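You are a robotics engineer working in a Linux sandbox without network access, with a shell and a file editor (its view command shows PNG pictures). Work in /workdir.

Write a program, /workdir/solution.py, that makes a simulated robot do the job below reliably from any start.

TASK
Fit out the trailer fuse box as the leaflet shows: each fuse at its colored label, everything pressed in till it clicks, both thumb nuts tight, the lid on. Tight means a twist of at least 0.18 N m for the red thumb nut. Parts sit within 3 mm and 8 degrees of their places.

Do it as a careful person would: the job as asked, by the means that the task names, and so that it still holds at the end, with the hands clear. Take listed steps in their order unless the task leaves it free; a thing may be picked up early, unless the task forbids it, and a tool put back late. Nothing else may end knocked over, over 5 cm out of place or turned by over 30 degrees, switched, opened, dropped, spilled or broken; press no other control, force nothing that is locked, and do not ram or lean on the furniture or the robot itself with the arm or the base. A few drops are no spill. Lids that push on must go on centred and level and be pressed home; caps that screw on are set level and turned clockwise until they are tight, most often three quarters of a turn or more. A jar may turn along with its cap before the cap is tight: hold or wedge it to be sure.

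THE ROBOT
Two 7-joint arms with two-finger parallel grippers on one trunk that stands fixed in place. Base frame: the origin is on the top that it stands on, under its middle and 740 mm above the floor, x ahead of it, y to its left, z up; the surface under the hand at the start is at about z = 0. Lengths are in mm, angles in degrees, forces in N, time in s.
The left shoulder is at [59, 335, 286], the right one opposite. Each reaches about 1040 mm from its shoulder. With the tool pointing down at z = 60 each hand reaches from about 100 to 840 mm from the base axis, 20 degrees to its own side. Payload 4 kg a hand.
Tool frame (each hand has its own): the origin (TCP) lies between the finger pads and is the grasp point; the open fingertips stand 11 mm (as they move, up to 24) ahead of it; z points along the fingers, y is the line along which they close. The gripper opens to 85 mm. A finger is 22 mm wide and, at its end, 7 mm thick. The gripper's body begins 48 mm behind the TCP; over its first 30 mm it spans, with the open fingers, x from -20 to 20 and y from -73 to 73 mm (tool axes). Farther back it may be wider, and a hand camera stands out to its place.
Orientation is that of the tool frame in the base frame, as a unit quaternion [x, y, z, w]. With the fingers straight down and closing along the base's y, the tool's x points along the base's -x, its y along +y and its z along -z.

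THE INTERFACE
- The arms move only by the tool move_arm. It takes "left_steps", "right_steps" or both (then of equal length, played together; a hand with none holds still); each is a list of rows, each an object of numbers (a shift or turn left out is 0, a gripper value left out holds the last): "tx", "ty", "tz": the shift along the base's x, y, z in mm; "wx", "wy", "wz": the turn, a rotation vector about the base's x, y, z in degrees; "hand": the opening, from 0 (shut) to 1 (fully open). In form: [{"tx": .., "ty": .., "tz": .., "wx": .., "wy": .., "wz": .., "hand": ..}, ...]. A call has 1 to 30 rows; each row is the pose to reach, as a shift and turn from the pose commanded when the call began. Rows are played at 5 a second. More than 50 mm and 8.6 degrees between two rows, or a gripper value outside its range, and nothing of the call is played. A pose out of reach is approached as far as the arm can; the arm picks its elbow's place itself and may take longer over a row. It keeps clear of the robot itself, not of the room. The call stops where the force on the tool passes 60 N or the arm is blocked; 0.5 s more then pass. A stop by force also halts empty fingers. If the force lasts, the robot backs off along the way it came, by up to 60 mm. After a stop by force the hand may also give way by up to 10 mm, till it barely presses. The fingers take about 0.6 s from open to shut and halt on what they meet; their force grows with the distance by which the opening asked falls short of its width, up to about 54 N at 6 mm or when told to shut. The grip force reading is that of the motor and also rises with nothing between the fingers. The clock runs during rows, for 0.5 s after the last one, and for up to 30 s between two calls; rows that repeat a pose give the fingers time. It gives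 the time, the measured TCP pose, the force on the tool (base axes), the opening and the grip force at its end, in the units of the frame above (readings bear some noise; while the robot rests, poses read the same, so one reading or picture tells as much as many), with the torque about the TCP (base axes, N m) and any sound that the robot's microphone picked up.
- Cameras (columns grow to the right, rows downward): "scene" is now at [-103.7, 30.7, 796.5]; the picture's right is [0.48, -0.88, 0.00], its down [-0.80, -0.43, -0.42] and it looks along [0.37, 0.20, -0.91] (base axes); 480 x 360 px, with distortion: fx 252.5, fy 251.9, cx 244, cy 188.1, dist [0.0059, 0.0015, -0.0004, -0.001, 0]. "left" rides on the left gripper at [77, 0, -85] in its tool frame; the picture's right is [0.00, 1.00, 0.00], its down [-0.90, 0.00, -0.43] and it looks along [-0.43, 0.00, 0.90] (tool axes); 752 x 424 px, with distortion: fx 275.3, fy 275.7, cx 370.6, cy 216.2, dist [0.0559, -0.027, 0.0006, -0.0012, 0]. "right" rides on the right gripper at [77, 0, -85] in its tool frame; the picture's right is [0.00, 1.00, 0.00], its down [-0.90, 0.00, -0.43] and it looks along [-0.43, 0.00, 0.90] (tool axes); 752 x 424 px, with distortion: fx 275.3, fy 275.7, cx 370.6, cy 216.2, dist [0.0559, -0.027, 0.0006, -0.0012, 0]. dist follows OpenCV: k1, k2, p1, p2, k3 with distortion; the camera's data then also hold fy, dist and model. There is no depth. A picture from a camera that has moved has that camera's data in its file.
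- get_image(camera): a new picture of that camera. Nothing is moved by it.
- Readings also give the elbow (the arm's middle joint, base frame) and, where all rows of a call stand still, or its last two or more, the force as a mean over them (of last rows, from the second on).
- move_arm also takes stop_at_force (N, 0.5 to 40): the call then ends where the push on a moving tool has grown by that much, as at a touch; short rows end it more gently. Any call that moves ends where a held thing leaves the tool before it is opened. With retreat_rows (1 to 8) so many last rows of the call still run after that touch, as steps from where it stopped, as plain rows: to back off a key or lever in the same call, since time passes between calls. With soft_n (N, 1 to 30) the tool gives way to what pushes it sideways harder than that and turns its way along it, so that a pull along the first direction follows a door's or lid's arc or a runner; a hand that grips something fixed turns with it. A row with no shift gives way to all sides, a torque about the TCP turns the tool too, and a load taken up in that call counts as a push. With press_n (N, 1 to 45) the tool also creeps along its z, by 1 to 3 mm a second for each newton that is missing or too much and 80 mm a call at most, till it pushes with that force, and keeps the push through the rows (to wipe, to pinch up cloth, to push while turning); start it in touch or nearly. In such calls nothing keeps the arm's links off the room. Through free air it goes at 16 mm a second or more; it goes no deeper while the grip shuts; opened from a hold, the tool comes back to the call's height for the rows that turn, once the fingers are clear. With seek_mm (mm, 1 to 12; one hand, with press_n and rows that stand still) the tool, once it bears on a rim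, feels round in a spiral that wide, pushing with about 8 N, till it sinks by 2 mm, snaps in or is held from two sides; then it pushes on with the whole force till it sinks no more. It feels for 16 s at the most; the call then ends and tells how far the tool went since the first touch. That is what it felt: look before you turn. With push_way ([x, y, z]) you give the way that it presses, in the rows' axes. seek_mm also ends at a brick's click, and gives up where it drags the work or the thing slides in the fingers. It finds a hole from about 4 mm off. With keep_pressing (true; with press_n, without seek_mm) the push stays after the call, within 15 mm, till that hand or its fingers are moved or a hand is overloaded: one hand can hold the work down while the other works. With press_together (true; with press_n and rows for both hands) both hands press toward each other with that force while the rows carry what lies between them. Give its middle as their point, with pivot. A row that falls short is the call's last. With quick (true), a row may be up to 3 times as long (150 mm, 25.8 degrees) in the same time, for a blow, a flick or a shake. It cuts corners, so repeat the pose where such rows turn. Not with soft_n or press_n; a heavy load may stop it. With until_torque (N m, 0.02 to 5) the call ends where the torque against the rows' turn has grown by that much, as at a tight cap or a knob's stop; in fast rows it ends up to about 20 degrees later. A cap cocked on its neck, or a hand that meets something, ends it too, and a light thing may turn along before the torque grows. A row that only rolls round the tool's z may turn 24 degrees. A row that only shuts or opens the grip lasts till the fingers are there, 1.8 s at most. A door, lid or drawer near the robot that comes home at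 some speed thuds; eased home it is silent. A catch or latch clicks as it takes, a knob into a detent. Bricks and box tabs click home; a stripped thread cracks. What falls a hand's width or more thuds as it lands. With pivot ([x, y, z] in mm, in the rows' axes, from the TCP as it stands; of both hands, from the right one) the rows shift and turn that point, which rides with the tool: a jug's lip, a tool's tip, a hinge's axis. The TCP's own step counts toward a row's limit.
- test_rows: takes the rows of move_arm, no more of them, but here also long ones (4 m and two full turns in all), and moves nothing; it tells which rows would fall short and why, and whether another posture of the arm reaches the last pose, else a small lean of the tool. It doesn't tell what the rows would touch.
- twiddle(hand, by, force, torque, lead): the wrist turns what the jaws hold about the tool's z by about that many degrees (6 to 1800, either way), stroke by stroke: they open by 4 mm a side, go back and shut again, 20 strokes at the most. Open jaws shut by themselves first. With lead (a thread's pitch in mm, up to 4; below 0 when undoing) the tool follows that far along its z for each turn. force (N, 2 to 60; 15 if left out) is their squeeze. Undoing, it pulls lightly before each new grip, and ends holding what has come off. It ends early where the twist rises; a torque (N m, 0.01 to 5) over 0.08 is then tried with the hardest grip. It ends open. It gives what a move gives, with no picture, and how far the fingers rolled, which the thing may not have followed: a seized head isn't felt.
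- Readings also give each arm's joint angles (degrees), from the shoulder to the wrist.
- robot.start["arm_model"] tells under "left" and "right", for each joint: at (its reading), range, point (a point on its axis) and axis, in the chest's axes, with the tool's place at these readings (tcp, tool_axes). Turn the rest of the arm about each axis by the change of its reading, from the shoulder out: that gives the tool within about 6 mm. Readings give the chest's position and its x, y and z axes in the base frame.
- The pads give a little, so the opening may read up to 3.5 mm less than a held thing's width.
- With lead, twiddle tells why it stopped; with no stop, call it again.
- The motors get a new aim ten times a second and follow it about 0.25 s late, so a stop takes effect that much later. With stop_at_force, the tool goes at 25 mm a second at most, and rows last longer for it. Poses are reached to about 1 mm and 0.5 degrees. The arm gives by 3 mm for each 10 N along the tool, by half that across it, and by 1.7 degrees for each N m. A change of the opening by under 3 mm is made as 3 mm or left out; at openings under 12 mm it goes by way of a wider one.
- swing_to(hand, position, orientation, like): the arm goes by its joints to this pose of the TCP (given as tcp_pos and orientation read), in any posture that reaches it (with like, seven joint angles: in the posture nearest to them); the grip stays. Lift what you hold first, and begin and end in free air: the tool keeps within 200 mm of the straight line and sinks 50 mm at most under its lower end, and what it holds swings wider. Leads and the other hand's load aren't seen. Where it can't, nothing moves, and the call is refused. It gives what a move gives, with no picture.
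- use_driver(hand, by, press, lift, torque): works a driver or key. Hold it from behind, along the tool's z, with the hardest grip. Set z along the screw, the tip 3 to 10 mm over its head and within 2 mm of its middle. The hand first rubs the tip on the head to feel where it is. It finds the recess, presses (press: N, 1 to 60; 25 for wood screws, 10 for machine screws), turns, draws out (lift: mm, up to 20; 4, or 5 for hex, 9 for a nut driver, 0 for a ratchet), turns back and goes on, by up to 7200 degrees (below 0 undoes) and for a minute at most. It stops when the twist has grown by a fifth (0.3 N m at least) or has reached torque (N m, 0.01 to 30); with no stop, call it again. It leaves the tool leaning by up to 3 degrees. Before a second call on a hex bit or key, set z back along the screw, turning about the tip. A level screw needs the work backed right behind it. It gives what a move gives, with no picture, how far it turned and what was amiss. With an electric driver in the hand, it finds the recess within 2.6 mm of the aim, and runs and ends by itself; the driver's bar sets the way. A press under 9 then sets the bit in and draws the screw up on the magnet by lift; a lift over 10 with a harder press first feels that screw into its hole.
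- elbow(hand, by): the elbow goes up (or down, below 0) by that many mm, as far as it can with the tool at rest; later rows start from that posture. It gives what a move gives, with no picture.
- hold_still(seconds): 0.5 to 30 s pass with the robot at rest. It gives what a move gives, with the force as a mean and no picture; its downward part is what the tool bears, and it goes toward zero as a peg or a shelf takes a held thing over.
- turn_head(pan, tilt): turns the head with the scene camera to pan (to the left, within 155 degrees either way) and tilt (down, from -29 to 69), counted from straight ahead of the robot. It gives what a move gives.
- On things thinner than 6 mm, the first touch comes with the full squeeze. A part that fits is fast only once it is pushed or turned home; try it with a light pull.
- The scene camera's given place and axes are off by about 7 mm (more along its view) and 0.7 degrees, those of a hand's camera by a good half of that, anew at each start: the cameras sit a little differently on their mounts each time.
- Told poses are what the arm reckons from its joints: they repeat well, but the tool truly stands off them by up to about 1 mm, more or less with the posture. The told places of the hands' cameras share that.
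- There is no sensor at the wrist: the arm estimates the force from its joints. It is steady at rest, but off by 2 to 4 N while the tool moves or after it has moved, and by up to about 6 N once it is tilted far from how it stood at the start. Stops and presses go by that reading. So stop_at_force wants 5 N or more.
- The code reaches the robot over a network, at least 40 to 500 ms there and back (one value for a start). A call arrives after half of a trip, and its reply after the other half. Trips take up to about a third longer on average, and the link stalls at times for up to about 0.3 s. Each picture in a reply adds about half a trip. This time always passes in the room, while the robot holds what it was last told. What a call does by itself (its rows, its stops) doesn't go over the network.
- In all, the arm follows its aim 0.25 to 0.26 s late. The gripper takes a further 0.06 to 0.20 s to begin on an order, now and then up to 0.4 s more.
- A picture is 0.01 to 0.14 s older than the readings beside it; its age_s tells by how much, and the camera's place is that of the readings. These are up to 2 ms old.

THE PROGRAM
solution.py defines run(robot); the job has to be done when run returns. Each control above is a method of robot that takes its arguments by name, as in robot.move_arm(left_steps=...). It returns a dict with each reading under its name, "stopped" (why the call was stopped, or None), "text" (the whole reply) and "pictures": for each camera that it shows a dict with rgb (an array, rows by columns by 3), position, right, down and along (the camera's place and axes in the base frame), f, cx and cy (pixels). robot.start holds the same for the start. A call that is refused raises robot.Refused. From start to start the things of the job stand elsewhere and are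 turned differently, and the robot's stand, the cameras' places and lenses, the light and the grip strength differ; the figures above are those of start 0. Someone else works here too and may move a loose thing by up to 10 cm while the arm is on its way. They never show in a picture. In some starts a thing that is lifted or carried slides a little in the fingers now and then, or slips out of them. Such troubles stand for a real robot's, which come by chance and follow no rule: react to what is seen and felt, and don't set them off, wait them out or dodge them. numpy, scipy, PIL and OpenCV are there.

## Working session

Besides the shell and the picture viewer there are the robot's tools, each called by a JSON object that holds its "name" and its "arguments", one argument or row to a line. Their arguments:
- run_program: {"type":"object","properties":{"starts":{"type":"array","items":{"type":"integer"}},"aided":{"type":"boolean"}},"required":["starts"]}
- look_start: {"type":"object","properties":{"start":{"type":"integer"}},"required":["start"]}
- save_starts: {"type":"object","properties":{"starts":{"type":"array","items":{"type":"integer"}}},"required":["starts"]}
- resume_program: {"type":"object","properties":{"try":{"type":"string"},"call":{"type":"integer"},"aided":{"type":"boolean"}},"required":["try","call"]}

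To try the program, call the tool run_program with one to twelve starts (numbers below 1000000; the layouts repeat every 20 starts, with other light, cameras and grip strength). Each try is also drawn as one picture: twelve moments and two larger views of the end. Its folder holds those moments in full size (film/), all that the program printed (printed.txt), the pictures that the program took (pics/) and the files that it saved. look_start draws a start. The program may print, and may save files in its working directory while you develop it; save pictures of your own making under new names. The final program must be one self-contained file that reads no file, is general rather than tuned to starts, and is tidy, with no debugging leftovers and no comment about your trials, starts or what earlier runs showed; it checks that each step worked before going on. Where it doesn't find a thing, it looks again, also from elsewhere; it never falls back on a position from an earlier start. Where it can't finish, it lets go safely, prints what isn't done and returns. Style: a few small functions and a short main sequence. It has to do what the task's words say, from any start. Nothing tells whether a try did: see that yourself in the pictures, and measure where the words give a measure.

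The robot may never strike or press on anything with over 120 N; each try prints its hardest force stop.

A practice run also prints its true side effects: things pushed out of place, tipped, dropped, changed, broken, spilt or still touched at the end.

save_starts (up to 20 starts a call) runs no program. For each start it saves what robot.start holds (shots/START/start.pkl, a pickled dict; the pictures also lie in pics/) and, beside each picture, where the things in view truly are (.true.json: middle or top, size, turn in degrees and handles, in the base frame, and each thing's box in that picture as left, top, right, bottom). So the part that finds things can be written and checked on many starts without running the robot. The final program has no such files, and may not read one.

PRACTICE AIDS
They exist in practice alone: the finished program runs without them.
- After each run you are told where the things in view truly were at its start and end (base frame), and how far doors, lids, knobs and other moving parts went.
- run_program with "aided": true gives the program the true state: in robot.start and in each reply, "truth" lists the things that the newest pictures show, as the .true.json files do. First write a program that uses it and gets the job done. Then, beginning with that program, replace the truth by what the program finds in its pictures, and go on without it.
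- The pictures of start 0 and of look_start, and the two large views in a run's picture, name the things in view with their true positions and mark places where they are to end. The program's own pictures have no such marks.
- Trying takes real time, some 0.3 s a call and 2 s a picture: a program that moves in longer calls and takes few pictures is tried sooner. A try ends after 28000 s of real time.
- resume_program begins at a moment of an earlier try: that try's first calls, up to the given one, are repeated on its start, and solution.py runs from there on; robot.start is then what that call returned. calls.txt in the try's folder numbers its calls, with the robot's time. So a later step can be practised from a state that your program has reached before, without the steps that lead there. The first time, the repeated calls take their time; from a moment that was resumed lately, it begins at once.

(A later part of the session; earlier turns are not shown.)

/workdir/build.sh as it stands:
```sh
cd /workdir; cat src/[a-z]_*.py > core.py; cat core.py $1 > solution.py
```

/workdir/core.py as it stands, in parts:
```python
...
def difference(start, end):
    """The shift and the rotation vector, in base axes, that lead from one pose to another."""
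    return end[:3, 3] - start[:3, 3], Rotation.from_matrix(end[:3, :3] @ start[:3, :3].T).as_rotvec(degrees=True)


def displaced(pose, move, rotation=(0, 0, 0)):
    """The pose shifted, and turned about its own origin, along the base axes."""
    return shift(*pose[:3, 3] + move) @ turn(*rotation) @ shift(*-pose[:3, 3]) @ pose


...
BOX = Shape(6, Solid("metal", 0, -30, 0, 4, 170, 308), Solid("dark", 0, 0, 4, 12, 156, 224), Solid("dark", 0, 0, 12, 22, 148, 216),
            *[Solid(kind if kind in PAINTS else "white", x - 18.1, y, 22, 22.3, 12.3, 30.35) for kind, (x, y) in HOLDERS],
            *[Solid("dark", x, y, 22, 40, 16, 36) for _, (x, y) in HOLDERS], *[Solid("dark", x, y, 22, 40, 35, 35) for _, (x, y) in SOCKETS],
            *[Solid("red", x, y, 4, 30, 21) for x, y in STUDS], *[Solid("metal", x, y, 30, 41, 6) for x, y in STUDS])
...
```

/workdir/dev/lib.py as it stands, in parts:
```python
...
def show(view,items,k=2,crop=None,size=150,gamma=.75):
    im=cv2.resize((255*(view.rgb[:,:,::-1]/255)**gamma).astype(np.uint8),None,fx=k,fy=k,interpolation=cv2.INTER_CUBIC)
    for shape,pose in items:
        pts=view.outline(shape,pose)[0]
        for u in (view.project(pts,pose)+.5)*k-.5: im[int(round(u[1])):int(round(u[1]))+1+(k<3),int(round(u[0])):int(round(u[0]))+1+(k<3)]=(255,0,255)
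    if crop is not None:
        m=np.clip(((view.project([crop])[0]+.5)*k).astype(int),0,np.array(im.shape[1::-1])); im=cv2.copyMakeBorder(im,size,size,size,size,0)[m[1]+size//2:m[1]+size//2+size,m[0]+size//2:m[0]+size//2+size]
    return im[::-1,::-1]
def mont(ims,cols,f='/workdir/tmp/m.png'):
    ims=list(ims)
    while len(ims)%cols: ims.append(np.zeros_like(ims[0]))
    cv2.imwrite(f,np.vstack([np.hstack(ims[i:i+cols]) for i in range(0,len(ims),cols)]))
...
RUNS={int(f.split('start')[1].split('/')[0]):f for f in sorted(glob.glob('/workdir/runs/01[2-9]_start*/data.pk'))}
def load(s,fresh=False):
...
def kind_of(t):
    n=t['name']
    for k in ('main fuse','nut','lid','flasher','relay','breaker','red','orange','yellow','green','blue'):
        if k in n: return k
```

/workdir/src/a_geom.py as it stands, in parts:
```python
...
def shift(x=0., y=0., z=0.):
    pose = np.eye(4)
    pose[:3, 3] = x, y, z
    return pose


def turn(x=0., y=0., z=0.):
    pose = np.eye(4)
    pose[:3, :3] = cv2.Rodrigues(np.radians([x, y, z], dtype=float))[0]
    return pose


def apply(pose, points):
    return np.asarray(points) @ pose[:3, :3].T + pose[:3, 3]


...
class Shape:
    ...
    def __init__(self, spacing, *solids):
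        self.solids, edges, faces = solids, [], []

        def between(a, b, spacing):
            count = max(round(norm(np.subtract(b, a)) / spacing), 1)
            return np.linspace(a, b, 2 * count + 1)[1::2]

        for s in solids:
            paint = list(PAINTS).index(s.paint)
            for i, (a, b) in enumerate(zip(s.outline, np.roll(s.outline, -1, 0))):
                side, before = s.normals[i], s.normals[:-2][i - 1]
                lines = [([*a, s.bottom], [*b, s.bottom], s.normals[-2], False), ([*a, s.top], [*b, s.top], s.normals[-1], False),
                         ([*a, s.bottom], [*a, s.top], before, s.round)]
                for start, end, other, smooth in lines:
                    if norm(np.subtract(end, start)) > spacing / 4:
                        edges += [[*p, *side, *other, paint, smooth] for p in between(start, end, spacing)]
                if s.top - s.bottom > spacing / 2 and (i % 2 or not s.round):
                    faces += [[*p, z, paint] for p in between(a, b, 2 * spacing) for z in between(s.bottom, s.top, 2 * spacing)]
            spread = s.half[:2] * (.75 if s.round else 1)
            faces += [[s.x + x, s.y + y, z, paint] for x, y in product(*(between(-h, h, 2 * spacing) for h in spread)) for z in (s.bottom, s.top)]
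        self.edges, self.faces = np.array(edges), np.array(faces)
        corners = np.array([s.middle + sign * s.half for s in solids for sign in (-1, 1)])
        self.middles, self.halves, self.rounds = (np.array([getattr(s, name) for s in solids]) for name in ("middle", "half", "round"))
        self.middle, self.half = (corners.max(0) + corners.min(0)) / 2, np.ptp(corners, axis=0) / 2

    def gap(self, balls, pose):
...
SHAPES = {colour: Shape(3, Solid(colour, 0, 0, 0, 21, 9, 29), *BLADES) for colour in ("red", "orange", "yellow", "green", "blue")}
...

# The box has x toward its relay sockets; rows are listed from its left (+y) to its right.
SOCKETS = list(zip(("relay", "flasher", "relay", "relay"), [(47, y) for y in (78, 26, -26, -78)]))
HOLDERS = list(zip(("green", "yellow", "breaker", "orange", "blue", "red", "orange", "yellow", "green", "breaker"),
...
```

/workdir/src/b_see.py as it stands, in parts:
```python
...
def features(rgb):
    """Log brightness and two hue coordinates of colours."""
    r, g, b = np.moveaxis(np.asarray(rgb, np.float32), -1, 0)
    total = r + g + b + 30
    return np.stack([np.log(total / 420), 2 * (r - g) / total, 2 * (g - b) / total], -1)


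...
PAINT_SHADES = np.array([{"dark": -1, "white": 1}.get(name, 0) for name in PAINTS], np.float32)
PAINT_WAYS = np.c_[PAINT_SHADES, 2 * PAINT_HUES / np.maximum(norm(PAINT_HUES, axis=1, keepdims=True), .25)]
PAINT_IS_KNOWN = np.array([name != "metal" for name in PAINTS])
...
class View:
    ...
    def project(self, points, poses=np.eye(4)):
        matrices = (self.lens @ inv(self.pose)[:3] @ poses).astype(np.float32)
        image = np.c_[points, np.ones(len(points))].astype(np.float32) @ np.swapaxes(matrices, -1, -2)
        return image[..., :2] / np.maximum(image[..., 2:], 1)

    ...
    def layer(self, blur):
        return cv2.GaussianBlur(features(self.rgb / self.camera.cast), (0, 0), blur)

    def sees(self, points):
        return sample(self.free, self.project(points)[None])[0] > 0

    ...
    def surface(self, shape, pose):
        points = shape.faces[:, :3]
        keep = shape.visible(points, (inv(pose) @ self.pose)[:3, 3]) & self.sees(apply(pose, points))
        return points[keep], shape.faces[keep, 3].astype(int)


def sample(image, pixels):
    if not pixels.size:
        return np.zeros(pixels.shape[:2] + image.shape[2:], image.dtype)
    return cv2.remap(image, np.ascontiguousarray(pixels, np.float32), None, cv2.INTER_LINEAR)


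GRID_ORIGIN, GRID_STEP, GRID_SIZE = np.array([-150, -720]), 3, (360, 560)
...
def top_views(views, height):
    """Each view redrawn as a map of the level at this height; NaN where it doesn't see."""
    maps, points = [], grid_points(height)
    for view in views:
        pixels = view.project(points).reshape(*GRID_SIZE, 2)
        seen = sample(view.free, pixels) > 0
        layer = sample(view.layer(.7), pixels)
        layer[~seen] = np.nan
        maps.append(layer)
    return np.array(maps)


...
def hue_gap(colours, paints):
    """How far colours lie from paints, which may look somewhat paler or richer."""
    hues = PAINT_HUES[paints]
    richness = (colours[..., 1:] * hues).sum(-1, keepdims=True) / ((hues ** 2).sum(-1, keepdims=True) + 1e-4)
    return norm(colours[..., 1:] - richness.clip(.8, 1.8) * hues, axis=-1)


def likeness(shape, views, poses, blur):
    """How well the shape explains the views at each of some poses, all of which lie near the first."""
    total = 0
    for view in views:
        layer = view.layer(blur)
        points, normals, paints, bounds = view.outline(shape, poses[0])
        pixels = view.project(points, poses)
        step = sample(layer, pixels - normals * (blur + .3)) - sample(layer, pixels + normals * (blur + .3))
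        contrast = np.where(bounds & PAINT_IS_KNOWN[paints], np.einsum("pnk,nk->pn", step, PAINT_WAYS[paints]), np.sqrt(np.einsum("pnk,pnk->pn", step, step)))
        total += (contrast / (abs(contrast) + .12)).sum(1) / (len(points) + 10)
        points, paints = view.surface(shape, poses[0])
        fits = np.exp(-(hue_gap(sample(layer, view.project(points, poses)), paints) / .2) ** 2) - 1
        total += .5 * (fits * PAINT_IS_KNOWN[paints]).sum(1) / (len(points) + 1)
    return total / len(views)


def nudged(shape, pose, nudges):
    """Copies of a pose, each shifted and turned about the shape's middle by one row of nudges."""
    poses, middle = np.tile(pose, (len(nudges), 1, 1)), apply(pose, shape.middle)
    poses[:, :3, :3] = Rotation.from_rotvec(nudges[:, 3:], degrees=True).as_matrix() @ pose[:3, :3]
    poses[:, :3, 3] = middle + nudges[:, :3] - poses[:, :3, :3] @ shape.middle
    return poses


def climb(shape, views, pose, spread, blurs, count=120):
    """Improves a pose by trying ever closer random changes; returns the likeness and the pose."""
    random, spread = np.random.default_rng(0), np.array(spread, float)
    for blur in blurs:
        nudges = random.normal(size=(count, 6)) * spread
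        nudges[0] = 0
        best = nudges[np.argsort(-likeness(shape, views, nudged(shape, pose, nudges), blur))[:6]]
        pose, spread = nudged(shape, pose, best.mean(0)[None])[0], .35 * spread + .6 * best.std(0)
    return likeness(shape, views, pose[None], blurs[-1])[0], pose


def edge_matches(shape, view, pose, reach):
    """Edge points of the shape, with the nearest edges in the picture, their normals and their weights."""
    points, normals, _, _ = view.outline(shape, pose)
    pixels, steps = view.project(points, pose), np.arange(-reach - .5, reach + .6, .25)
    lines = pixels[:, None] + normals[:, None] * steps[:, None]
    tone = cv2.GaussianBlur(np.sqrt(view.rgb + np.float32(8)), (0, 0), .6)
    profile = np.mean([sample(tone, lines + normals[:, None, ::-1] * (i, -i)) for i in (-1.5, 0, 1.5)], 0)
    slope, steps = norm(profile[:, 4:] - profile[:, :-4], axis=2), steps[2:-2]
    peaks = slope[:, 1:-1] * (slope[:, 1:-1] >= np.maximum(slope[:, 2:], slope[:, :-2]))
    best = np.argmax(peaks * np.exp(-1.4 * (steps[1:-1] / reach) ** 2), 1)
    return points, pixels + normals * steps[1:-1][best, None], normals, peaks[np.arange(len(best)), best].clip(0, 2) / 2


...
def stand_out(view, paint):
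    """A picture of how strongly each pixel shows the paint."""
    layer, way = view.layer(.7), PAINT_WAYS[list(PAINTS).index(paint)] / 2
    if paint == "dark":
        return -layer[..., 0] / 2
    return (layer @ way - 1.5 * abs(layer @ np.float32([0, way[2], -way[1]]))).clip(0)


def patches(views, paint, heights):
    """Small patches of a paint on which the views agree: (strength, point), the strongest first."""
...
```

View /workdir/tmp/m.png

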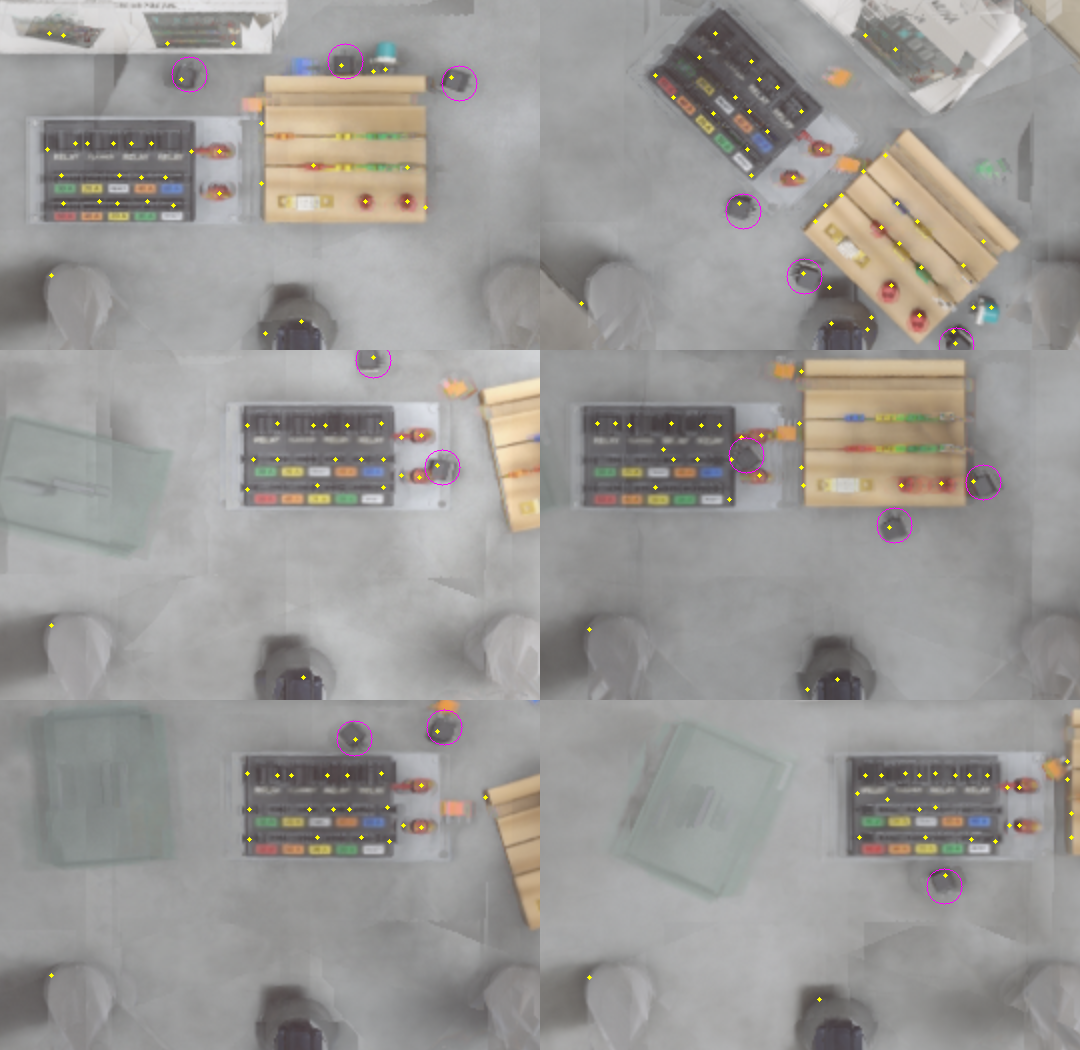

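```bash
cd /workdir && python - <<'E'
p='src/b_see.py'; s=open(p).read()
s=s.replace("return -layer[..., 0] / 2","return -layer[..., 0] / 2 - (norm(layer[..., 1:], axis=2) - .08).clip(0)")
s+='''

def recognise(kind, views, point, reach=8):
    """The likeness and the pose of a part whose body is near a point, in any way that it may rest."""
    shape, tries = SHAPES[kind], []
    steps = np.array(list(product(np.arange(-reach, reach + 1, 4), np.arange(-reach, reach + 1, 4), (-5, 0, 5))))
    for rest, yaw in product(RESTS[kind], range(0, 360, 18)):
        pose = shift(*point) @ turn(z=yaw) @ rest @ shift(z=-shape.top / 2)
        poses = np.tile(pose, (len(steps), 1, 1))
        poses[:, :3, 3] += steps[np.argsort(norm(steps, axis=1))]
        scores = likeness(shape, views, poses, 2.5)
        tries.append((scores.max(), poses[scores.argmax()]))
    tries = sorted(tries, key=lambda one: -one[0])[:8]
    tries = [climb(shape, views, pose, (1.5, 1.5, 1.5, 5, 5, 5), (2.5, 1.5, 1.5, 1), 80) for _, pose in tries]
    return climb(shape, views, max(tries, key=lambda one: one[0])[1], (.6, .6, .6, 2, 2, 2), (1, 1, .7, .7))
'''
open(p,'w').write(s)
p='src/a_geom.py'; s=open(p).read()
s=s.replace("""        self.middle, self.half = (corners.max(0) + corners.min(0)) / 2, np.ptp(corners, axis=0) / 2
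""","""        self.middle, self.half, self.top = (corners.max(0) + corners.min(0)) / 2, np.ptp(corners, axis=0) / 2, corners[:, 2].max()
""")
s=s.replace('''
# The box has x''','''RESTS = dict.fromkeys(SHAPES, [turn(y=tilt) for tilt in (0, 45, 90, 130)] + [turn(x=45), turn(x=90)])
RESTS["relay"] = RESTS["flasher"] = [turn(y=90) @ turn(z=roll) for roll in (0, 90, 180, 270)] + [turn(), turn(y=180)]

# The box has x''')
open(p,'w').write(s)
E
sh build.sh "rec.py exp2.py"; cd dev; cat > t8.py <<'E'
from lib import *
PA=dict(relay='dark',flasher='teal')
ims=[]
for s in map(int,sys.argv[1:]):
    b,V,C,G,T=load(s)
    for tag,g in G.items():
        k=kind_of(dict(name=tag[0]))
        if not k or k=='lid' or len(g)<2: continue
        t=[t for t in T if tuple(t['centre'])==tag[1]][0]; t0=time.time()
        P=[p for p in patches(g,PA.get(k,k),(8,16,24,32)) if norm(p[1][:2]-tag[1][:2])<22]; t1=time.time()
        if not P: print(s,k,'no patch'); continue
        sc,p=recognise(k,g,P[0][1]); 
        print(s,k[:4],'%.2f'%P[0][0],P[0][1]-tag[1],'sc %.2f'%sc,apply(p,SHAPES[k].middle)-tag[1],'tilt %.0f/%d'%(np.degrees(np.arccos(p[2,2])),t['tilt']),'x_z %.2f'%p[2,0],'%.1f %.1f'%(t1-t0,time.time()-t1))
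        ims.append(np.hstack([show(v,[(SHAPES[k],p)],2,tag[1],130,.7) for v in g[:2]]))
mont(ims,4)
E
python t8.py 3 5 6 7
```

```text
3 blue 0.33 [ 3. -3.  4.] sc 0.46 [ 1.31 -1.32  0.4 ] tilt 38/47 x_z -0.61 0.2 0.4
3 rela 0.34 [7. 0. 2.] sc 0.30 [  5.89 -11.18  -0.29] tilt 93/90 x_z 1.00 0.2 0.6
3 rela 0.31 [-16.   0.   2.] sc 0.34 [-2.89 -1.58 -4.  ] tilt 90/90 x_z 1.00 0.2 0.6
3 oran 0.37 [ 4. -5.  1.] sc 0.51 [ 0.16 -0.22  1.58] tilt 88/96 x_z -1.00 0.2 0.4
3 oran 0.43 [ 5. -3.  3.] sc 0.60 [-0.17 -0.38  1.78] tilt 85/90 x_z -1.00 0.2 0.4
3 flas 0.24 [-4. 13.  2.] sc 0.52 [ 0.98  0.65 -0.32] tilt 87/91 x_z 1.00 0.2 0.6
3 rela 0.34 [0. 4. 6.] sc 0.39 [ 0.39 -0.89 -1.3 ] tilt 89/90 x_z 1.00 0.2 0.6
5 blue 0.34 [5. 0. 3.] sc 0.54 [ 1.12 -0.4  -0.7 ] tilt 42/48 x_z -0.65 0.1 0.4
5 gree 0.47 [2. 6. 3.] sc 0.57 [0.79 0.21 2.34] tilt 82/90 x_z -0.99 0.1 0.4
5 rela 0.31 [ 1.  0. 18.] sc 0.45 [-4.71 -4.29  4.08] tilt 10/90 x_z 0.18 0.2 0.6
5 flas 0.24 [ 3. 11.  2.] sc 0.48 [-0.07  0.1   0.22] tilt 91/91 x_z -0.03 0.1 0.6
5 oran 0.38 [-7. -2. -4.] sc 0.52 [0.24 0.58 1.38] tilt 108/101 x_z -0.95 0.1 0.4
5 oran 0.43 [-2.  6. -1.] sc 0.56 [-0.23  0.11  2.9 ] tilt 87/90 x_z -1.00 0.1 0.4
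5 rela 0.25 [ 1. -2. 10.] sc 0.38 [3.34 2.36 0.89] tilt 90/90 x_z 0.98 0.2 0.6
5 rela 0.24 [-6.  3. 15.] sc 0.31 [-1.86  5.41 10.94] tilt 83/95 x_z -0.03 0.2 0.6
6 flas 0.27 [-6.  8. 10.] sc 0.54 [-0.93 -0.14  2.34] tilt 90/91 x_z -0.03 0.1 0.6
6 rela 0.35 [-1. -4. 10.] sc 0.39 [  2.63 -10.94   0.33] tilt 90/90 x_z -0.06 0.2 0.6
6 oran 0.36 [-1.  8.  3.] sc 0.50 [0.89 0.84 2.94] tilt 85/77 x_z -0.99 0.1 0.4
6 blue 0.24 [-6. -3. 11.] sc 0.46 [0.18 0.52 3.67] tilt 84/90 x_z -0.99 0.1 0.4
6 oran 0.41 [-6. -4.  3.] sc 0.61 [-0.19  1.06  4.55] tilt 92/90 x_z -1.00 0.1 0.4
6 rela 0.26 [ 0.  1. -6.] sc 0.32 [ 0.73 -0.4   0.56] tilt 89/90 x_z 1.00 0.2 0.6
6 rela 0.24 [17.  5. 18.] sc 0.48 [0.27 1.46 5.74] tilt 89/90 x_z 0.00 0.2 0.6
7 relay no patch
7 flas 0.25 [ 8. -4.  2.] sc 0.46 [-1.19  1.19  3.14] tilt 92/91 x_z -0.02 0.1 0.6
7 rela 0.27 [11. -8. -6.] sc 0.24 [10.17 -9.01  3.26] tilt 89/90 x_z -1.00 0.2 0.6
7 oran 0.38 [-8.  3.  1.] sc 0.57 [-0.5   1.29  1.41] tilt 95/89 x_z -0.99 0.1 0.4
7 oran 0.41 [-5.  4.  3.] sc 0.57 [-0.12  0.39  0.96] tilt 91/90 x_z -1.00 0.1 0.4
7 relay no patch
```

View /workdir/tmp/m.png

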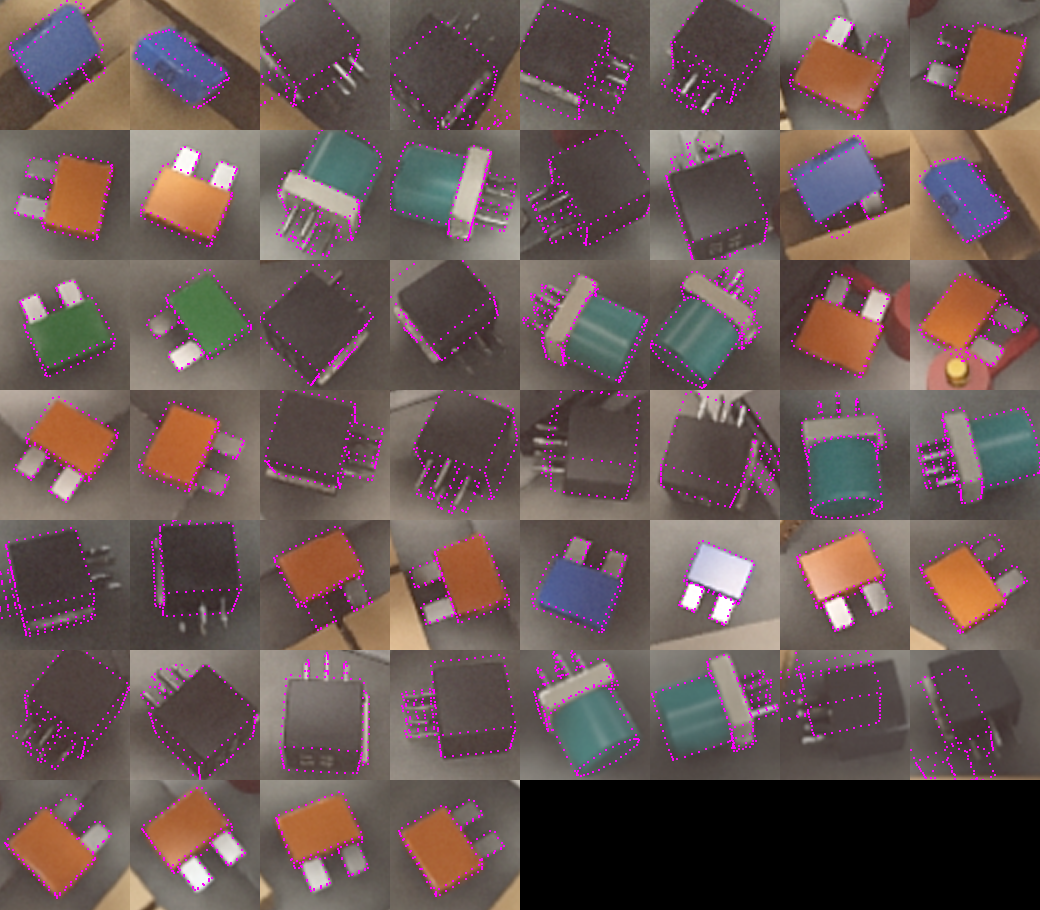

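```bash
cd /workdir && python - <<'E'
p='src/b_see.py'; s=open(p).read()
s=s.replace("""        return cv2.GaussianBlur(features(self.rgb / self.camera.cast), (0, 0), blur)
""","""        \"\"\"The blurred features, and as a fourth one the amount of fine bright detail.\"\"\"
        sharp = features(self.rgb / self.camera.cast)
        detail = cv2.morphologyEx(cv2.GaussianBlur(sharp[..., 0], (0, 0), .7), cv2.MORPH_TOPHAT, np.ones((9, 9)))
        return cv2.GaussianBlur(np.dstack([sharp, detail]), (0, 0), blur)
""")
s=s.replace("layer = sample(view.layer(.7), pixels)","layer = sample(view.layer(.7), pixels)[..., :3]")
s=s.replace("layer, way = view.layer(.7), PAINT_WAYS","layer, way = view.layer(.7)[..., :3], PAINT_WAYS")
s=s.replace("colours[..., 1:]","colours[..., 1:3]")
i=s.index('def likeness'); j=s.index('def nudged')
s=s[:i]+'''K=dict(eps=.08,tan=1.5,det=.3,d0=.15,inner=1,hue=.5,pot=.004)
def likeness(shape, views, poses, blur):
    """How well the shape explains the views at each of some poses, all of which lie near the first."""
    total = 0
    for view in views:
        layer = view.layer(blur)
        points, normals, paints, bounds = view.outline(shape, poses[0])
        pixels = view.project(points, poses)
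        across, along = ((sample(layer, pixels - way * (blur + .3)) - sample(layer, pixels + way * (blur + .3)))[..., :3] for way in (normals, normals[:, ::-1] * np.float32([1, -1])))
        size, noise = (np.sqrt(np.einsum("pnk,pnk->pn", step, step)) for step in (across, along))
        contrast = np.where(bounds & PAINT_IS_KNOWN[paints], np.einsum("pnk,nk->pn", across, PAINT_WAYS[paints]), K['inner']*size)
        total += (contrast / (abs(contrast) + K['tan'] * noise + K['eps'])).sum(1) / (len(points) + 10)
        points, paints = view.surface(shape, poses[0])
        colours = sample(layer, view.project(points, poses))
        fits = np.exp(-(hue_gap(colours, paints) / .2) ** 2) - 1
        total += K['hue'] * (fits * PAINT_IS_KNOWN[paints]).sum(1) / (len(points) + 1)
        bright = (PAINT_SHADES[paints] > 0) | ~PAINT_IS_KNOWN[paints]
        total += K['det'] * (colours[..., 3] / (colours[..., 3] + K['d0']) * np.where(bright, 1 / (bright.sum() + 4), -1 / ((~bright).sum() + 4))).sum(1)
    return total / len(views)


'''+s[j:]
i=s.index('def climb'); j=s.index('def edge_matches')
s=s[:i]+'''def climb(shape, views, pose, spread, blurs, count=100, ground=None):
    """Improves a pose by trying ever closer random changes; returns the likeness and the pose."""
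    random, spread = np.random.default_rng(0), np.diag(spread) if np.ndim(spread) == 1 else spread
    for blur in blurs:
        nudges = random.normal(size=(count // 2, len(spread))) @ spread
        nudges = np.r_[0 * nudges[:1], nudges, -nudges]
        poses = nudged(shape, pose, nudges)
        best = nudges[np.argsort(-rating(shape, views, poses, blur, ground))[:8]]
        pose = nudged(shape, pose, best.mean(0)[None])[0]
        spread = np.linalg.qr(np.r_[.35 * spread, best * .3], mode="r")
    poses = pose[None].copy()
    return rating(shape, views, poses, blurs[-1], ground)[0], poses[0]


def rating(shape, views, poses, blur, ground):
    """The likeness; with a ground, the poses are first set down on it, and those that lie low are preferred."""
    if ground is None:
        return likeness(shape, views, poses, blur)
    points = shape.edges[:, :3]
    if shape.half[0] < 5 and poses[0, 2, 2] > .95:
        points = points[points[:, 2] >= 0]
    points = points @ poses[:, :3, :3].transpose(0, 2, 1) + poses[:, None, :3, 3]
    poses[:, 2, 3] += (sample(ground, points[..., 1::-1] - GRID_ORIGIN[::-1]) - points[..., 2]).max(1)
    return likeness(shape, views, poses, blur) - K['pot'] * (poses[:, 2] @ [*shape.middle, 1])


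def height_map(fixtures):
    ground = np.zeros(np.multiply(GRID_SIZE, GRID_STEP), np.float32)
    for top, outline in sorted(((s.top, apply(pose, np.c_[s.outline, 0 * s.outline[:, 0]])[:, 1::-1]) for shape, pose in fixtures for s in shape.solids), key=lambda one: one[0]):
        cv2.fillConvexPoly(ground, np.rint(outline - GRID_ORIGIN[::-1]).astype(np.int32), top)
    return cv2.erode(ground, np.ones((5, 5)))


'''+s[j:]
i=s.index('def recognise')
s=s[:i]+'''def recognise(kind, views, point, ground, reach=12):
    """The likeness and the pose of a part whose body is near a point, in any way that it may rest."""
    shape, tries = SHAPES[kind], []
    steps = np.array(sorted(product(np.arange(-reach, reach + 1, 3), repeat=2), key=norm))
    for rest, yaw in product(RESTS[kind], range(0, 360, 15)):
        poses = np.tile(shift(*point) @ turn(z=yaw) @ rest @ shift(z=-shape.top / 2), (len(steps), 1, 1))
        poses[:, :2, 3] += steps
        scores = rating(shape, views, poses, 2, ground)
        tries.append((scores.max(), poses[scores.argmax()]))
    tries = sorted(tries, key=lambda one: -one[0])[:10]
    tries = [climb(shape, views, pose, (1.2, 1.2, 0, 3, 3, 4), (2, 2, 1, 1, 1), 60, ground) for _, pose in tries]
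    pose = max(tries, key=lambda one: one[0])[1]
    upright = pose[:3, np.argmax(abs(pose[2, :3]))]
    lean = np.degrees(np.cross(upright * np.sign(upright[2]), (0, 0, 1)))
    if norm(lean) < 4:
        return climb(shape, views, nudged(shape, pose, np.r_[0, 0, 0, lean][None])[0], (.5, .5, 0, 0, 0, 1.5), (1, 1, 1), 60, ground)
    return climb(shape, views, pose, (.6, .6, .6, 2, 2, 2), (1,) * 6)
'''
open(p,'w').write(s)
E
sh build.sh "rec.py exp2.py"; cd dev; cat > t8.py <<'E'
from lib import *
PA=dict(relay='dark',flasher='teal')
ims=[]
for s in map(int,sys.argv[2:]):
    b,V,C,G,T=load(s); gr=height_map(b.fixtures[1:4])
    for tag,g in G.items():
        k=kind_of(dict(name=tag[0]))
        if not k or k=='lid' or len(g)<2 or (sys.argv[1]=='r')!=(k in PA): continue
        t=[t for t in T if tuple(t['centre'])==tag[1]][0]; t1=time.time()
        sc,p=recognise(k,g,np.array(tag[1])+(3,-2,0),gr,15); 
        print(s,k[:4],'sc %.2f'%sc,apply(p,SHAPES[k].middle)-tag[1],'tilt %.0f/%d'%(np.degrees(np.arccos(p[2,2])),t['tilt']),'x_z %.2f'%p[2,0],'ax %.0f rib %.0f yaw %d'%(np.degrees(np.arctan2(p[1,2],p[0,2])),yaw(p),t['yaw']),'%.1f'%(time.time()-t1))
        ims.append(np.hstack([show(v,[(SHAPES[k],p)],2,tag[1],130,.7) for v in g[:2]]))
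mont(ims,4)
E
python t8.py r 3 5 6 7 8 9 11 12
```

```text
3 rela sc 0.28 [-1.02 -2.99  0.  ] tilt 90/90 x_z 0.00 ax -99 rib 171 yaw 66 1.2
3 rela sc 0.39 [-0.89 -0.37  2.24] tilt 91/90 x_z 0.19 ax 162 rib 72 yaw -29 1.2
3 flas sc 0.47 [-0.42  0.11  0.  ] tilt 90/91 x_z -0.00 ax 117 rib 27 yaw 115 1.3
3 rela sc 0.31 [0.41 0.77 0.  ] tilt 90/90 x_z -0.00 ax -2 rib -92 yaw -93 1.2
5 rela sc 0.51 [0.46 0.39 1.71] tilt 89/90 x_z 0.11 ax -142 rib 128 yaw 22 1.1
5 flas sc 0.42 [-0.25 -0.    0.  ] tilt 90/91 x_z 0.00 ax 64 rib -26 yaw 62 1.2
5 rela sc 0.45 [ 0.01 -1.15  3.97] tilt 91/90 x_z -0.13 ax 136 rib 46 yaw -61 1.1
5 rela sc 0.50 [-0.19  0.82  3.44] tilt 95/95 x_z -0.05 ax 45 rib -45 yaw 0 1.1
6 flas sc 0.48 [-1.15 -0.8   0.  ] tilt 90/91 x_z 0.00 ax 142 rib 52 yaw 145 1.2
6 rela sc 0.40 [-0.74  0.47  0.  ] tilt 90/90 x_z 0.00 ax -77 rib -167 yaw 89 1.1
6 rela sc 0.33 [-0.52  0.56  0.  ] tilt 90/90 x_z -0.00 ax 43 rib -47 yaw 56 1.1
6 rela sc 0.44 [-0.55  1.59  0.  ] tilt 90/90 x_z -0.00 ax 18 rib -72 yaw -177 1.1
7 rela sc 0.42 [-2.43  1.75  1.15] tilt 90/90 x_z 0.11 ax -151 rib 119 yaw 13 1.2
7 flas sc 0.42 [-1.42 -0.05  1.5 ] tilt 90/91 x_z 1.00 ax -13 rib 13 yaw -12 1.2
7 rela sc 0.36 [-1.93  1.12  0.  ] tilt 90/90 x_z 0.00 ax -156 rib 114 yaw 6 1.1
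7 rela sc 0.41 [-0.48  0.17  2.25] tilt 92/90 x_z -0.07 ax -140 rib 130 yaw -51 1.1
8 rela sc 0.37 [-0.68 -1.13  0.  ] tilt 90/90 x_z 0.00 ax 47 rib -43 yaw -148 1.1
8 flas sc 0.55 [-1.16 -0.52  2.61] tilt 97/98 x_z 0.97 ax 155 rib 93 yaw -117 1.2
8 rela sc 0.48 [-0.57 -1.36  3.04] tilt 92/90 x_z -0.07 ax 162 rib 72 yaw -34 1.1
8 rela sc 0.36 [-0.48 -1.71  0.  ] tilt 90/90 x_z 0.00 ax 40 rib -50 yaw -153 1.1
9 rela sc 0.36 [ 0.29 -0.24  0.  ] tilt 90/90 x_z -0.00 ax -20 rib -110 yaw 146 1.1
9 flas sc 0.40 [-0.33 -1.27  1.5 ] tilt 90/91 x_z -1.00 ax 5 rib 61 yaw 7 1.1
9 rela sc 0.42 [ 0.88 -0.34  0.  ] tilt 90/90 x_z 0.00 ax 25 rib -65 yaw -109 1.1
9 rela sc 0.43 [ 0.62 -1.27  0.  ] tilt 90/90 x_z -0.00 ax 55 rib -35 yaw -139 1.1
11 flas sc 0.49 [-0.1  -0.8   3.95] tilt 89/91 x_z -0.00 ax 172 rib 82 yaw 173 1.2
11 rela sc 0.31 [-1.66 -0.83  0.  ] tilt 90/90 x_z -0.00 ax 144 rib 54 yaw -51 1.1
11 rela sc 0.31 [0.04 1.38 1.44] tilt 88/90 x_z 0.99 ax -2 rib 98 yaw 90 1.1
11 rela sc 0.46 [0.34 0.44 0.  ] tilt 90/90 x_z -0.00 ax 42 rib -48 yaw -156 1.1
12 rela sc 0.36 [-0.28 -1.07  3.08] tilt 91/90 x_z -0.08 ax 166 rib 76 yaw -93 1.1
12 flas sc 0.53 [-2.58  0.15  1.03] tilt 93/91 x_z 1.00 ax -87 rib -43 yaw -86 1.2
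12 rela sc 0.37 [-2.47 -0.84  0.08] tilt 90/90 x_z 0.00 ax -166 rib 104 yaw -2 1.1
12 rela sc 0.39 [-0.48 -0.85  0.  ] tilt 90/90 x_z 0.00 ax 92 rib 2 yaw -102 1.1
```

View /workdir/tmp/m.png

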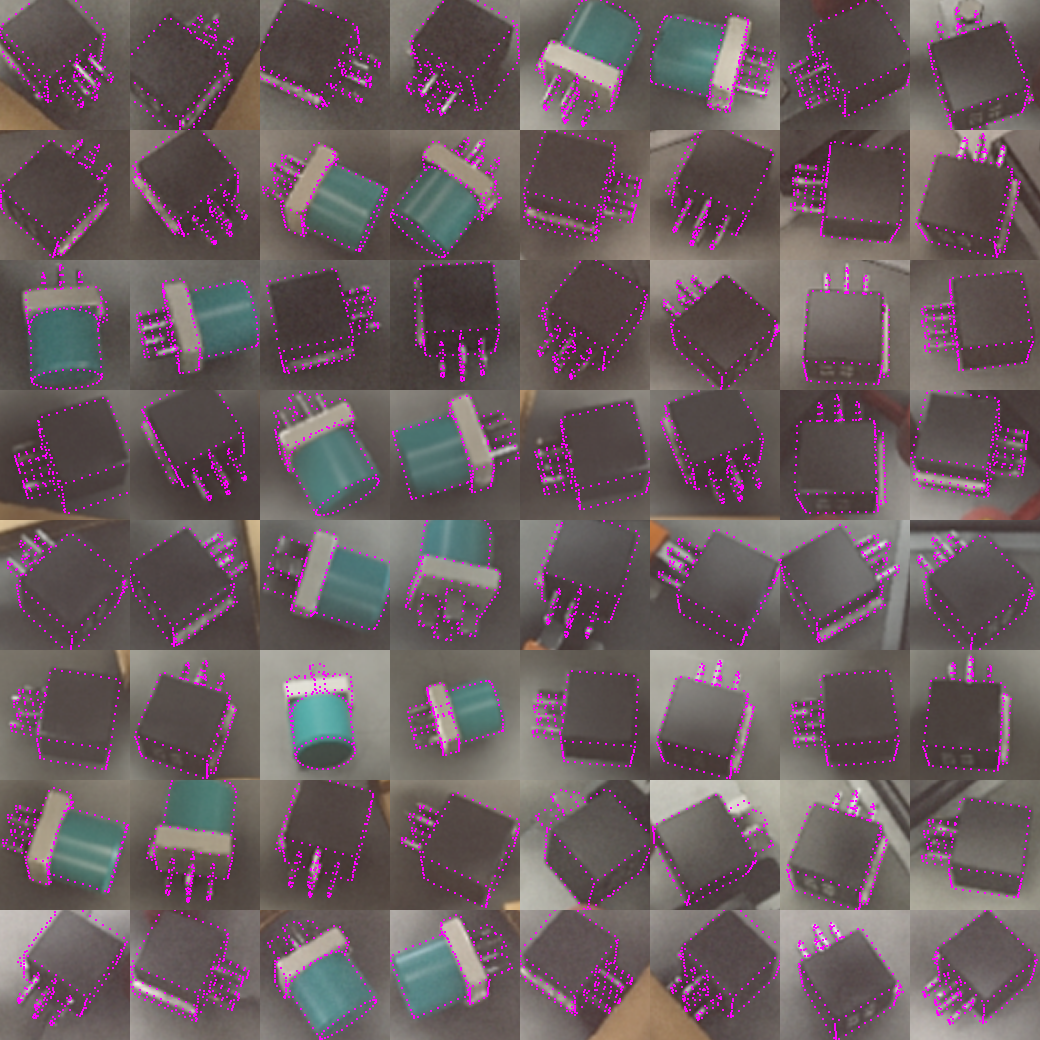

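```bash
cd /workdir/dev; cat > t9.py <<'E'
from lib import *
for s in RUNS:
    b,V,C,G,T=load(s); gr=height_map(b.fixtures[1:4]); o=''
    for tag,g in G.items():
        k=kind_of(dict(name=tag[0]))
        if not k or k in('lid','flasher') or len(g)<2: continue
        t=[t for t in T if tuple(t['centre'])==tag[1]][0]
        if t['tilt']!=90 or t['foot_top_z'][0]!=0: continue
        sc,p=recognise(k,g,np.array(tag[1])+(3,-2,0),gr,9); sh=SHAPES[k]
        up=p[:3,np.argmax(abs(p[2,:3]))]; p=nudged(sh,p,np.r_[0,0,0,np.degrees(np.cross(up*np.sign(up[2]),(0,0,1)))][None])[0]; p[2,3]=14 if k=='relay' else 4.5
        q=[apply(climb(sh,[v],p,(1,1,0,0,0,1),(1,)*6)[1],sh.middle) for v in g]; e=[(v.pose[:2,3]-x[:2])/(v.pose[2,3]-x[2]) for v,x in zip(g,q)]; de=e[0]-e[1]
        z1=[climb(sh,[v],p,(1,1,3,0,0,1),(1,)*12)[1][2,3]-p[2,3] for v in g]
        o+=' | %s%s tri %.1f single %.0f %.0f'%(k[:3],g[0].camera is b.arms[0].camera and 'L' or 'R',-(q[0]-q[1])[:2]@de/(de@de),*z1)
    print(s,'boxz %.1f %.1f'%tuple(a.box[2,3] for a in b.arms),o)
E
python t9.py
```

```text
0 boxz -0.0 -0.0  | bluR tri 3.4 single -7 -9 | relR tri -0.0 single -3 -1 | relR tri 1.7 single -1 -2 | oraL tri -0.0 single -0 -4 | relL tri -0.2 single -3 2
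19 boxz 0.0 0.0  | oraL tri 4.3 single -6 -1 | greL tri 4.3 single -11 -9 | relL tri 1.4 single 1 -1 | relL tri 3.1 single -2 0
1 boxz 0.0 0.2  | relR tri 3.2 single 2 0 | oraL tri 1.1 single -2 -3 | relL tri 2.0 single -3 0
11 boxz -0.0 -0.0  | relR tri 3.9 single -8 -9 | relL tri 3.8 single -2 -0
12 boxz 0.0 -0.0  | oraR tri 4.9 single -11 -5 | relR tri 3.5 single -10 -7 | relR tri 3.2 single -1 -4
3 boxz 0.0 -0.0  | relR tri 3.8 single 0 1 | relR tri 5.1 single 2 -1 | oraL tri 2.6 single -4 -6
4 boxz -0.0 -0.0  | relR tri 2.8 single -1 -3 | relL tri -0.7 single -1 4 | relL tri 1.7 single -3 -4
5 boxz -0.0 -0.0  | greR tri 3.9 single -15 -9 | relR tri 1.6 single -1 -2 | relL tri 3.5 single 0 -2
6 boxz 0.1 0.0  | relR tri 1.5 single -0 -3 | bluL tri 6.7 single -8 7 | oraL tri 5.1 single 1 -7 | relL tri 4.7 single -4 -3 | relL tri 4.0 single 0 -2
7 boxz -0.0 0.0  | relR tri 4.1 single -2 -2 | relR tri 4.6 single -1 -2 | oraL tri 2.6 single -4 -2
8 boxz 0.0 -0.0  | oraR tri 4.4 single -7 -5 | bluR tri 5.0 single -11 -10 | oraR tri 4.9 single -7 -1 | relR tri 4.2 single 2 -2 | relR tri 3.1 single 0 -2 | relR tri 3.4 single -6 -2
9 boxz 0.0 -0.1  | bluR tri 4.9 single -7 -12 | relR tri 3.3 single 1 -4 | relR tri 4.6 single -8 -3 | relR tri 3.4 single -6 -3
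```

```bash
cd /workdir/dev; cat > t10.py <<'E'
from lib import *
ims=[]
for s,kk in ((8,'orange'),(9,'blue'),(7,'relay'),(6,'relay')):
    b,V,C,G,T=load(s); gr=height_map(b.fixtures[1:4]); o=''
    for tag,g in G.items():
        k=kind_of(dict(name=tag[0]))
        if k!=kk: continue
        t=[t for t in T if tuple(t['centre'])==tag[1]][0]
        if t['tilt']!=90 or t['foot_top_z'][0]!=0: continue
        sc,p=recognise(k,g,np.array(tag[1])+(3,-2,0),gr,9); sh=SHAPES[k]
        up=p[:3,np.argmax(abs(p[2,:3]))]; p=nudged(sh,p,np.r_[0,0,0,np.degrees(np.cross(up*np.sign(up[2]),(0,0,1)))][None])[0]; p[2,3]=14 if k=='relay' else 4.5
        last=[show(v,[(sh,p)],4,tag[1],260,.7) for v in g[:2]]
    ims+=last
    print([ (a.side,np.r_[difference(np.eye(4),a.camera.offset)]) for a in b.arms], g[0].lens[0], g[0].lens[1])
mont(ims,4)
E
python t10.py
```

```text
[('left', array([ 7.53, -0.89, -0.74, -0.13,  0.28,  0.26])), ('right', array([ 2.98, -0.39,  4.21,  0.09, -0.34, -0.33]))] [275.3   0.  370.6] [  0.  275.7 216.2]
[('left', array([ 2.48,  4.7 ,  1.09, -0.04,  0.13, -0.32])), ('right', array([-1.98,  2.49, -5.44,  0.22, -0.01,  0.22]))] [275.3   0.  370.6] [  0.  275.7 216.2]
[('left', array([-1.59,  0.07, -1.06, -0.11,  0.11,  0.07])), ('right', array([-2.51,  1.85,  1.39, -0.35,  0.45, -0.01]))] [275.3   0.  370.6] [  0.  275.7 216.2]
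[('left', array([ 1.4 ,  4.38, -1.16,  0.05,  0.31, -0.01])), ('right', array([ 0.42,  1.19, -1.16, -0.57, -0.1 ,  0.31]))] [275.3   0.  370.6] [  0.  275.7 216.2]
```

View /workdir/tmp/m.png

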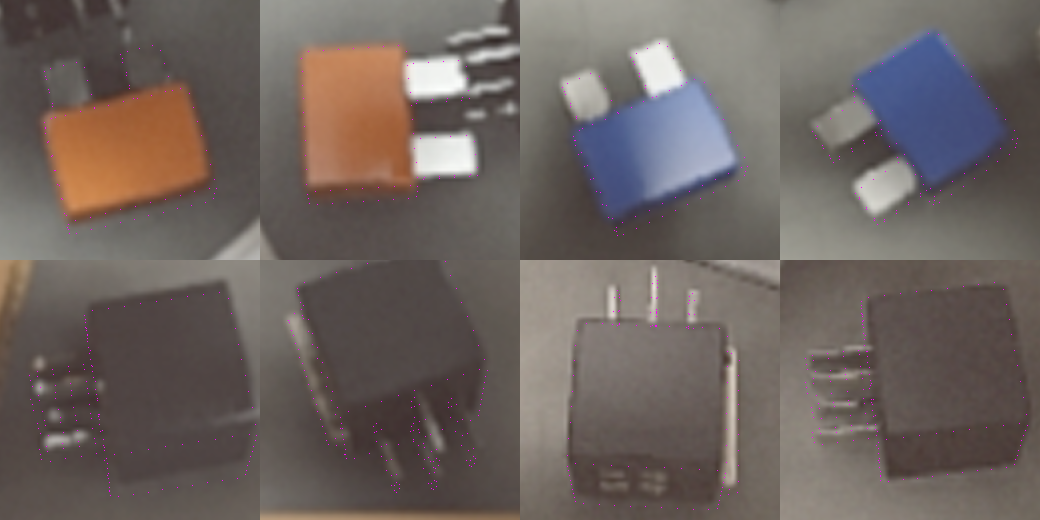

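```bash
cd /workdir/dev; cat > t11.py <<'E'
from lib import *
for s in (6,8,0):
    b,V,C,G,T=load(s)
    for a in b.arms:
        o=''
        for v in V+C+[v for g in G.values() for v in g]:
            if v.camera is not a.camera or v.sees(apply(a.box,BOX.edges[:,:3])).mean()<.5: continue
            p=a.box
            for r in (2.5,1.5):
                pts,px,n,w=edge_matches(BOX,v,p,r); f=lambda x:((v.project(pts,displaced(a.box,x[:3]-1,(0,0,x[3]-1)))-px)*n).sum(1)*w
                x=least_squares(f,np.ones(4),loss='soft_l1',f_scale=.4,diff_step=.02).x; p=displaced(a.box,x[:3]-1,(0,0,x[3]-1))
            d=p[:3,3]-a.box[:3,3]; ray=a.box[:3,3]+(0,0,25)-v.pose[:3,3]; lat=d-ray*d[2]/ray[2]; tx=-v.pose[:3,1].copy(); tx[2]=0; tx/=norm(tx)
            o+=' | h%.0f x%.1f y%.1f z%.1f'%(v.pose[2,3],lat@tx,lat@v.pose[:3,0],d[2])
        print(s,a.side,o)
E
python t11.py
```

```text
6 left  | h467 x0.6 y-0.8 z-0.2 | h466 x-0.6 y0.3 z-0.4 | h467 x-0.1 y0.4 z-0.1 | h256 x-0.1 y-0.1 z-0.2 | h256 x-1.5 y0.3 z0.2 | h257 x0.2 y0.4 z0.0 | h216 x-0.4 y-0.1 z-0.9 | h216 x-0.3 y-0.4 z-0.7 | h217 x-1.1 y0.5 z-0.4 | h216 x-0.1 y-0.6 z-1.3 | h216 x-0.6 y-1.4 z-0.6 | h216 x-0.7 y0.3 z-0.6 | h217 x-0.5 y-0.8 z0.4
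6 right  | h466 x-2.2 y-0.1 z1.8 | h466 x3.1 y0.8 z-1.8 | h256 x-0.0 y0.5 z-1.4 | h256 x-0.9 y-0.7 z-0.7 | h256 x0.3 y0.4 z-0.8
8 left  | h463 x-0.0 y-0.0 z-0.0 | h465 x-0.1 y0.0 z0.3 | h253 x0.1 y-0.1 z-0.2 | h253 x-0.0 y0.0 z-0.1 | h253 x-0.1 y0.0 z0.1
8 right  | h460 x-0.1 y0.5 z-0.4 | h461 x0.2 y-0.7 z-1.6 | h460 x0.4 y0.3 z-3.4 | h250 x-0.0 y0.1 z-0.1 | h250 x0.2 y-0.2 z0.3 | h250 x-1.4 y-0.2 z-0.6 | h211 x-1.3 y-0.6 z-0.1 | h211 x-0.9 y0.0 z-0.9 | h210 x-1.0 y-0.3 z-0.1 | h210 x-0.6 y0.6 z-0.2 | h210 x-0.5 y-0.0 z-0.2
0 left  | h467 x0.0 y-0.3 z-0.4 | h467 x-0.8 y0.0 z-0.8 | h468 x0.2 y0.2 z-0.8 | h258 x0.1 y0.0 z-0.0 | h257 x-0.3 y-0.1 z-0.3 | h257 x-0.1 y0.1 z-0.2 | h218 x0.1 y0.8 z0.5 | h218 x-1.0 y-0.4 z0.2 | h218 x-0.3 y0.1 z0.2 | h217 x0.0 y0.3 z0.2
0 right  | h467 x0.7 y-0.2 z-3.5 | h466 x-0.2 y-0.1 z-1.6 | h257 x-0.2 y-0.0 z-0.4 | h256 x-0.9 y0.0 z-0.5 | h256 x-0.5 y0.5 z-0.5
```

```bash
cd /workdir/dev; cat > t12.py <<'E'
from lib import *
b,V,C,G,T=load(6); a=b.arms[0]; ims=[]
for v in C[:2]:
    im=show(v,[(BOX,a.box)],3,apply(a.box,(0,-30,22)),900,.6); ims.append(im[130:770])
mont(ims,1)
d=pickle.load(open(RUNS[6],'rb')); print([(k,v) for k,v in d[9]['pic'].items() if k!='rgb']); print([e['pic']['age_s'] for e in d[8:14]])
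E
python t12.py; sed -n 14,34p ../runs/013_start6/calls.txt
```

```text
[('position', array([362.4, 310.5, 253.2])), ('right', array([ 0.98, -0.17, -0.  ])), ('down', array([-0.15, -0.89,  0.43])), ('along', array([-0.08, -0.42, -0.9 ])), ('f', 275.3), ('cx', 370.6), ('cy', 216.2), ('fy', 275.7), ('dist', array([ 0.06, -0.03,  0.  , -0.  ,  0.  ])), ('model', 'radial'), ('age_s', 0.046)]
[0.021, 0.046, 0.037, 0.041, 0.034, 0.023]
14 52.9 s swing_to
15 53.0 s get_image
16 63.0 s swing_to
17 63.2 s get_image
18 66.9 s swing_to
19 75.2 s swing_to
20 75.3 s get_image
21 81.3 s swing_to
22 81.4 s get_image
23 92.4 s swing_to
24 92.5 s get_image
25 97.7 s swing_to
26 104.9 s swing_to
27 105.1 s get_image
28 111.0 s swing_to
29 111.2 s get_image
30 117.2 s swing_to
31 117.3 s get_image
32 123.2 s swing_to
33 123.4 s get_image
34 129.3 s swing_to
```

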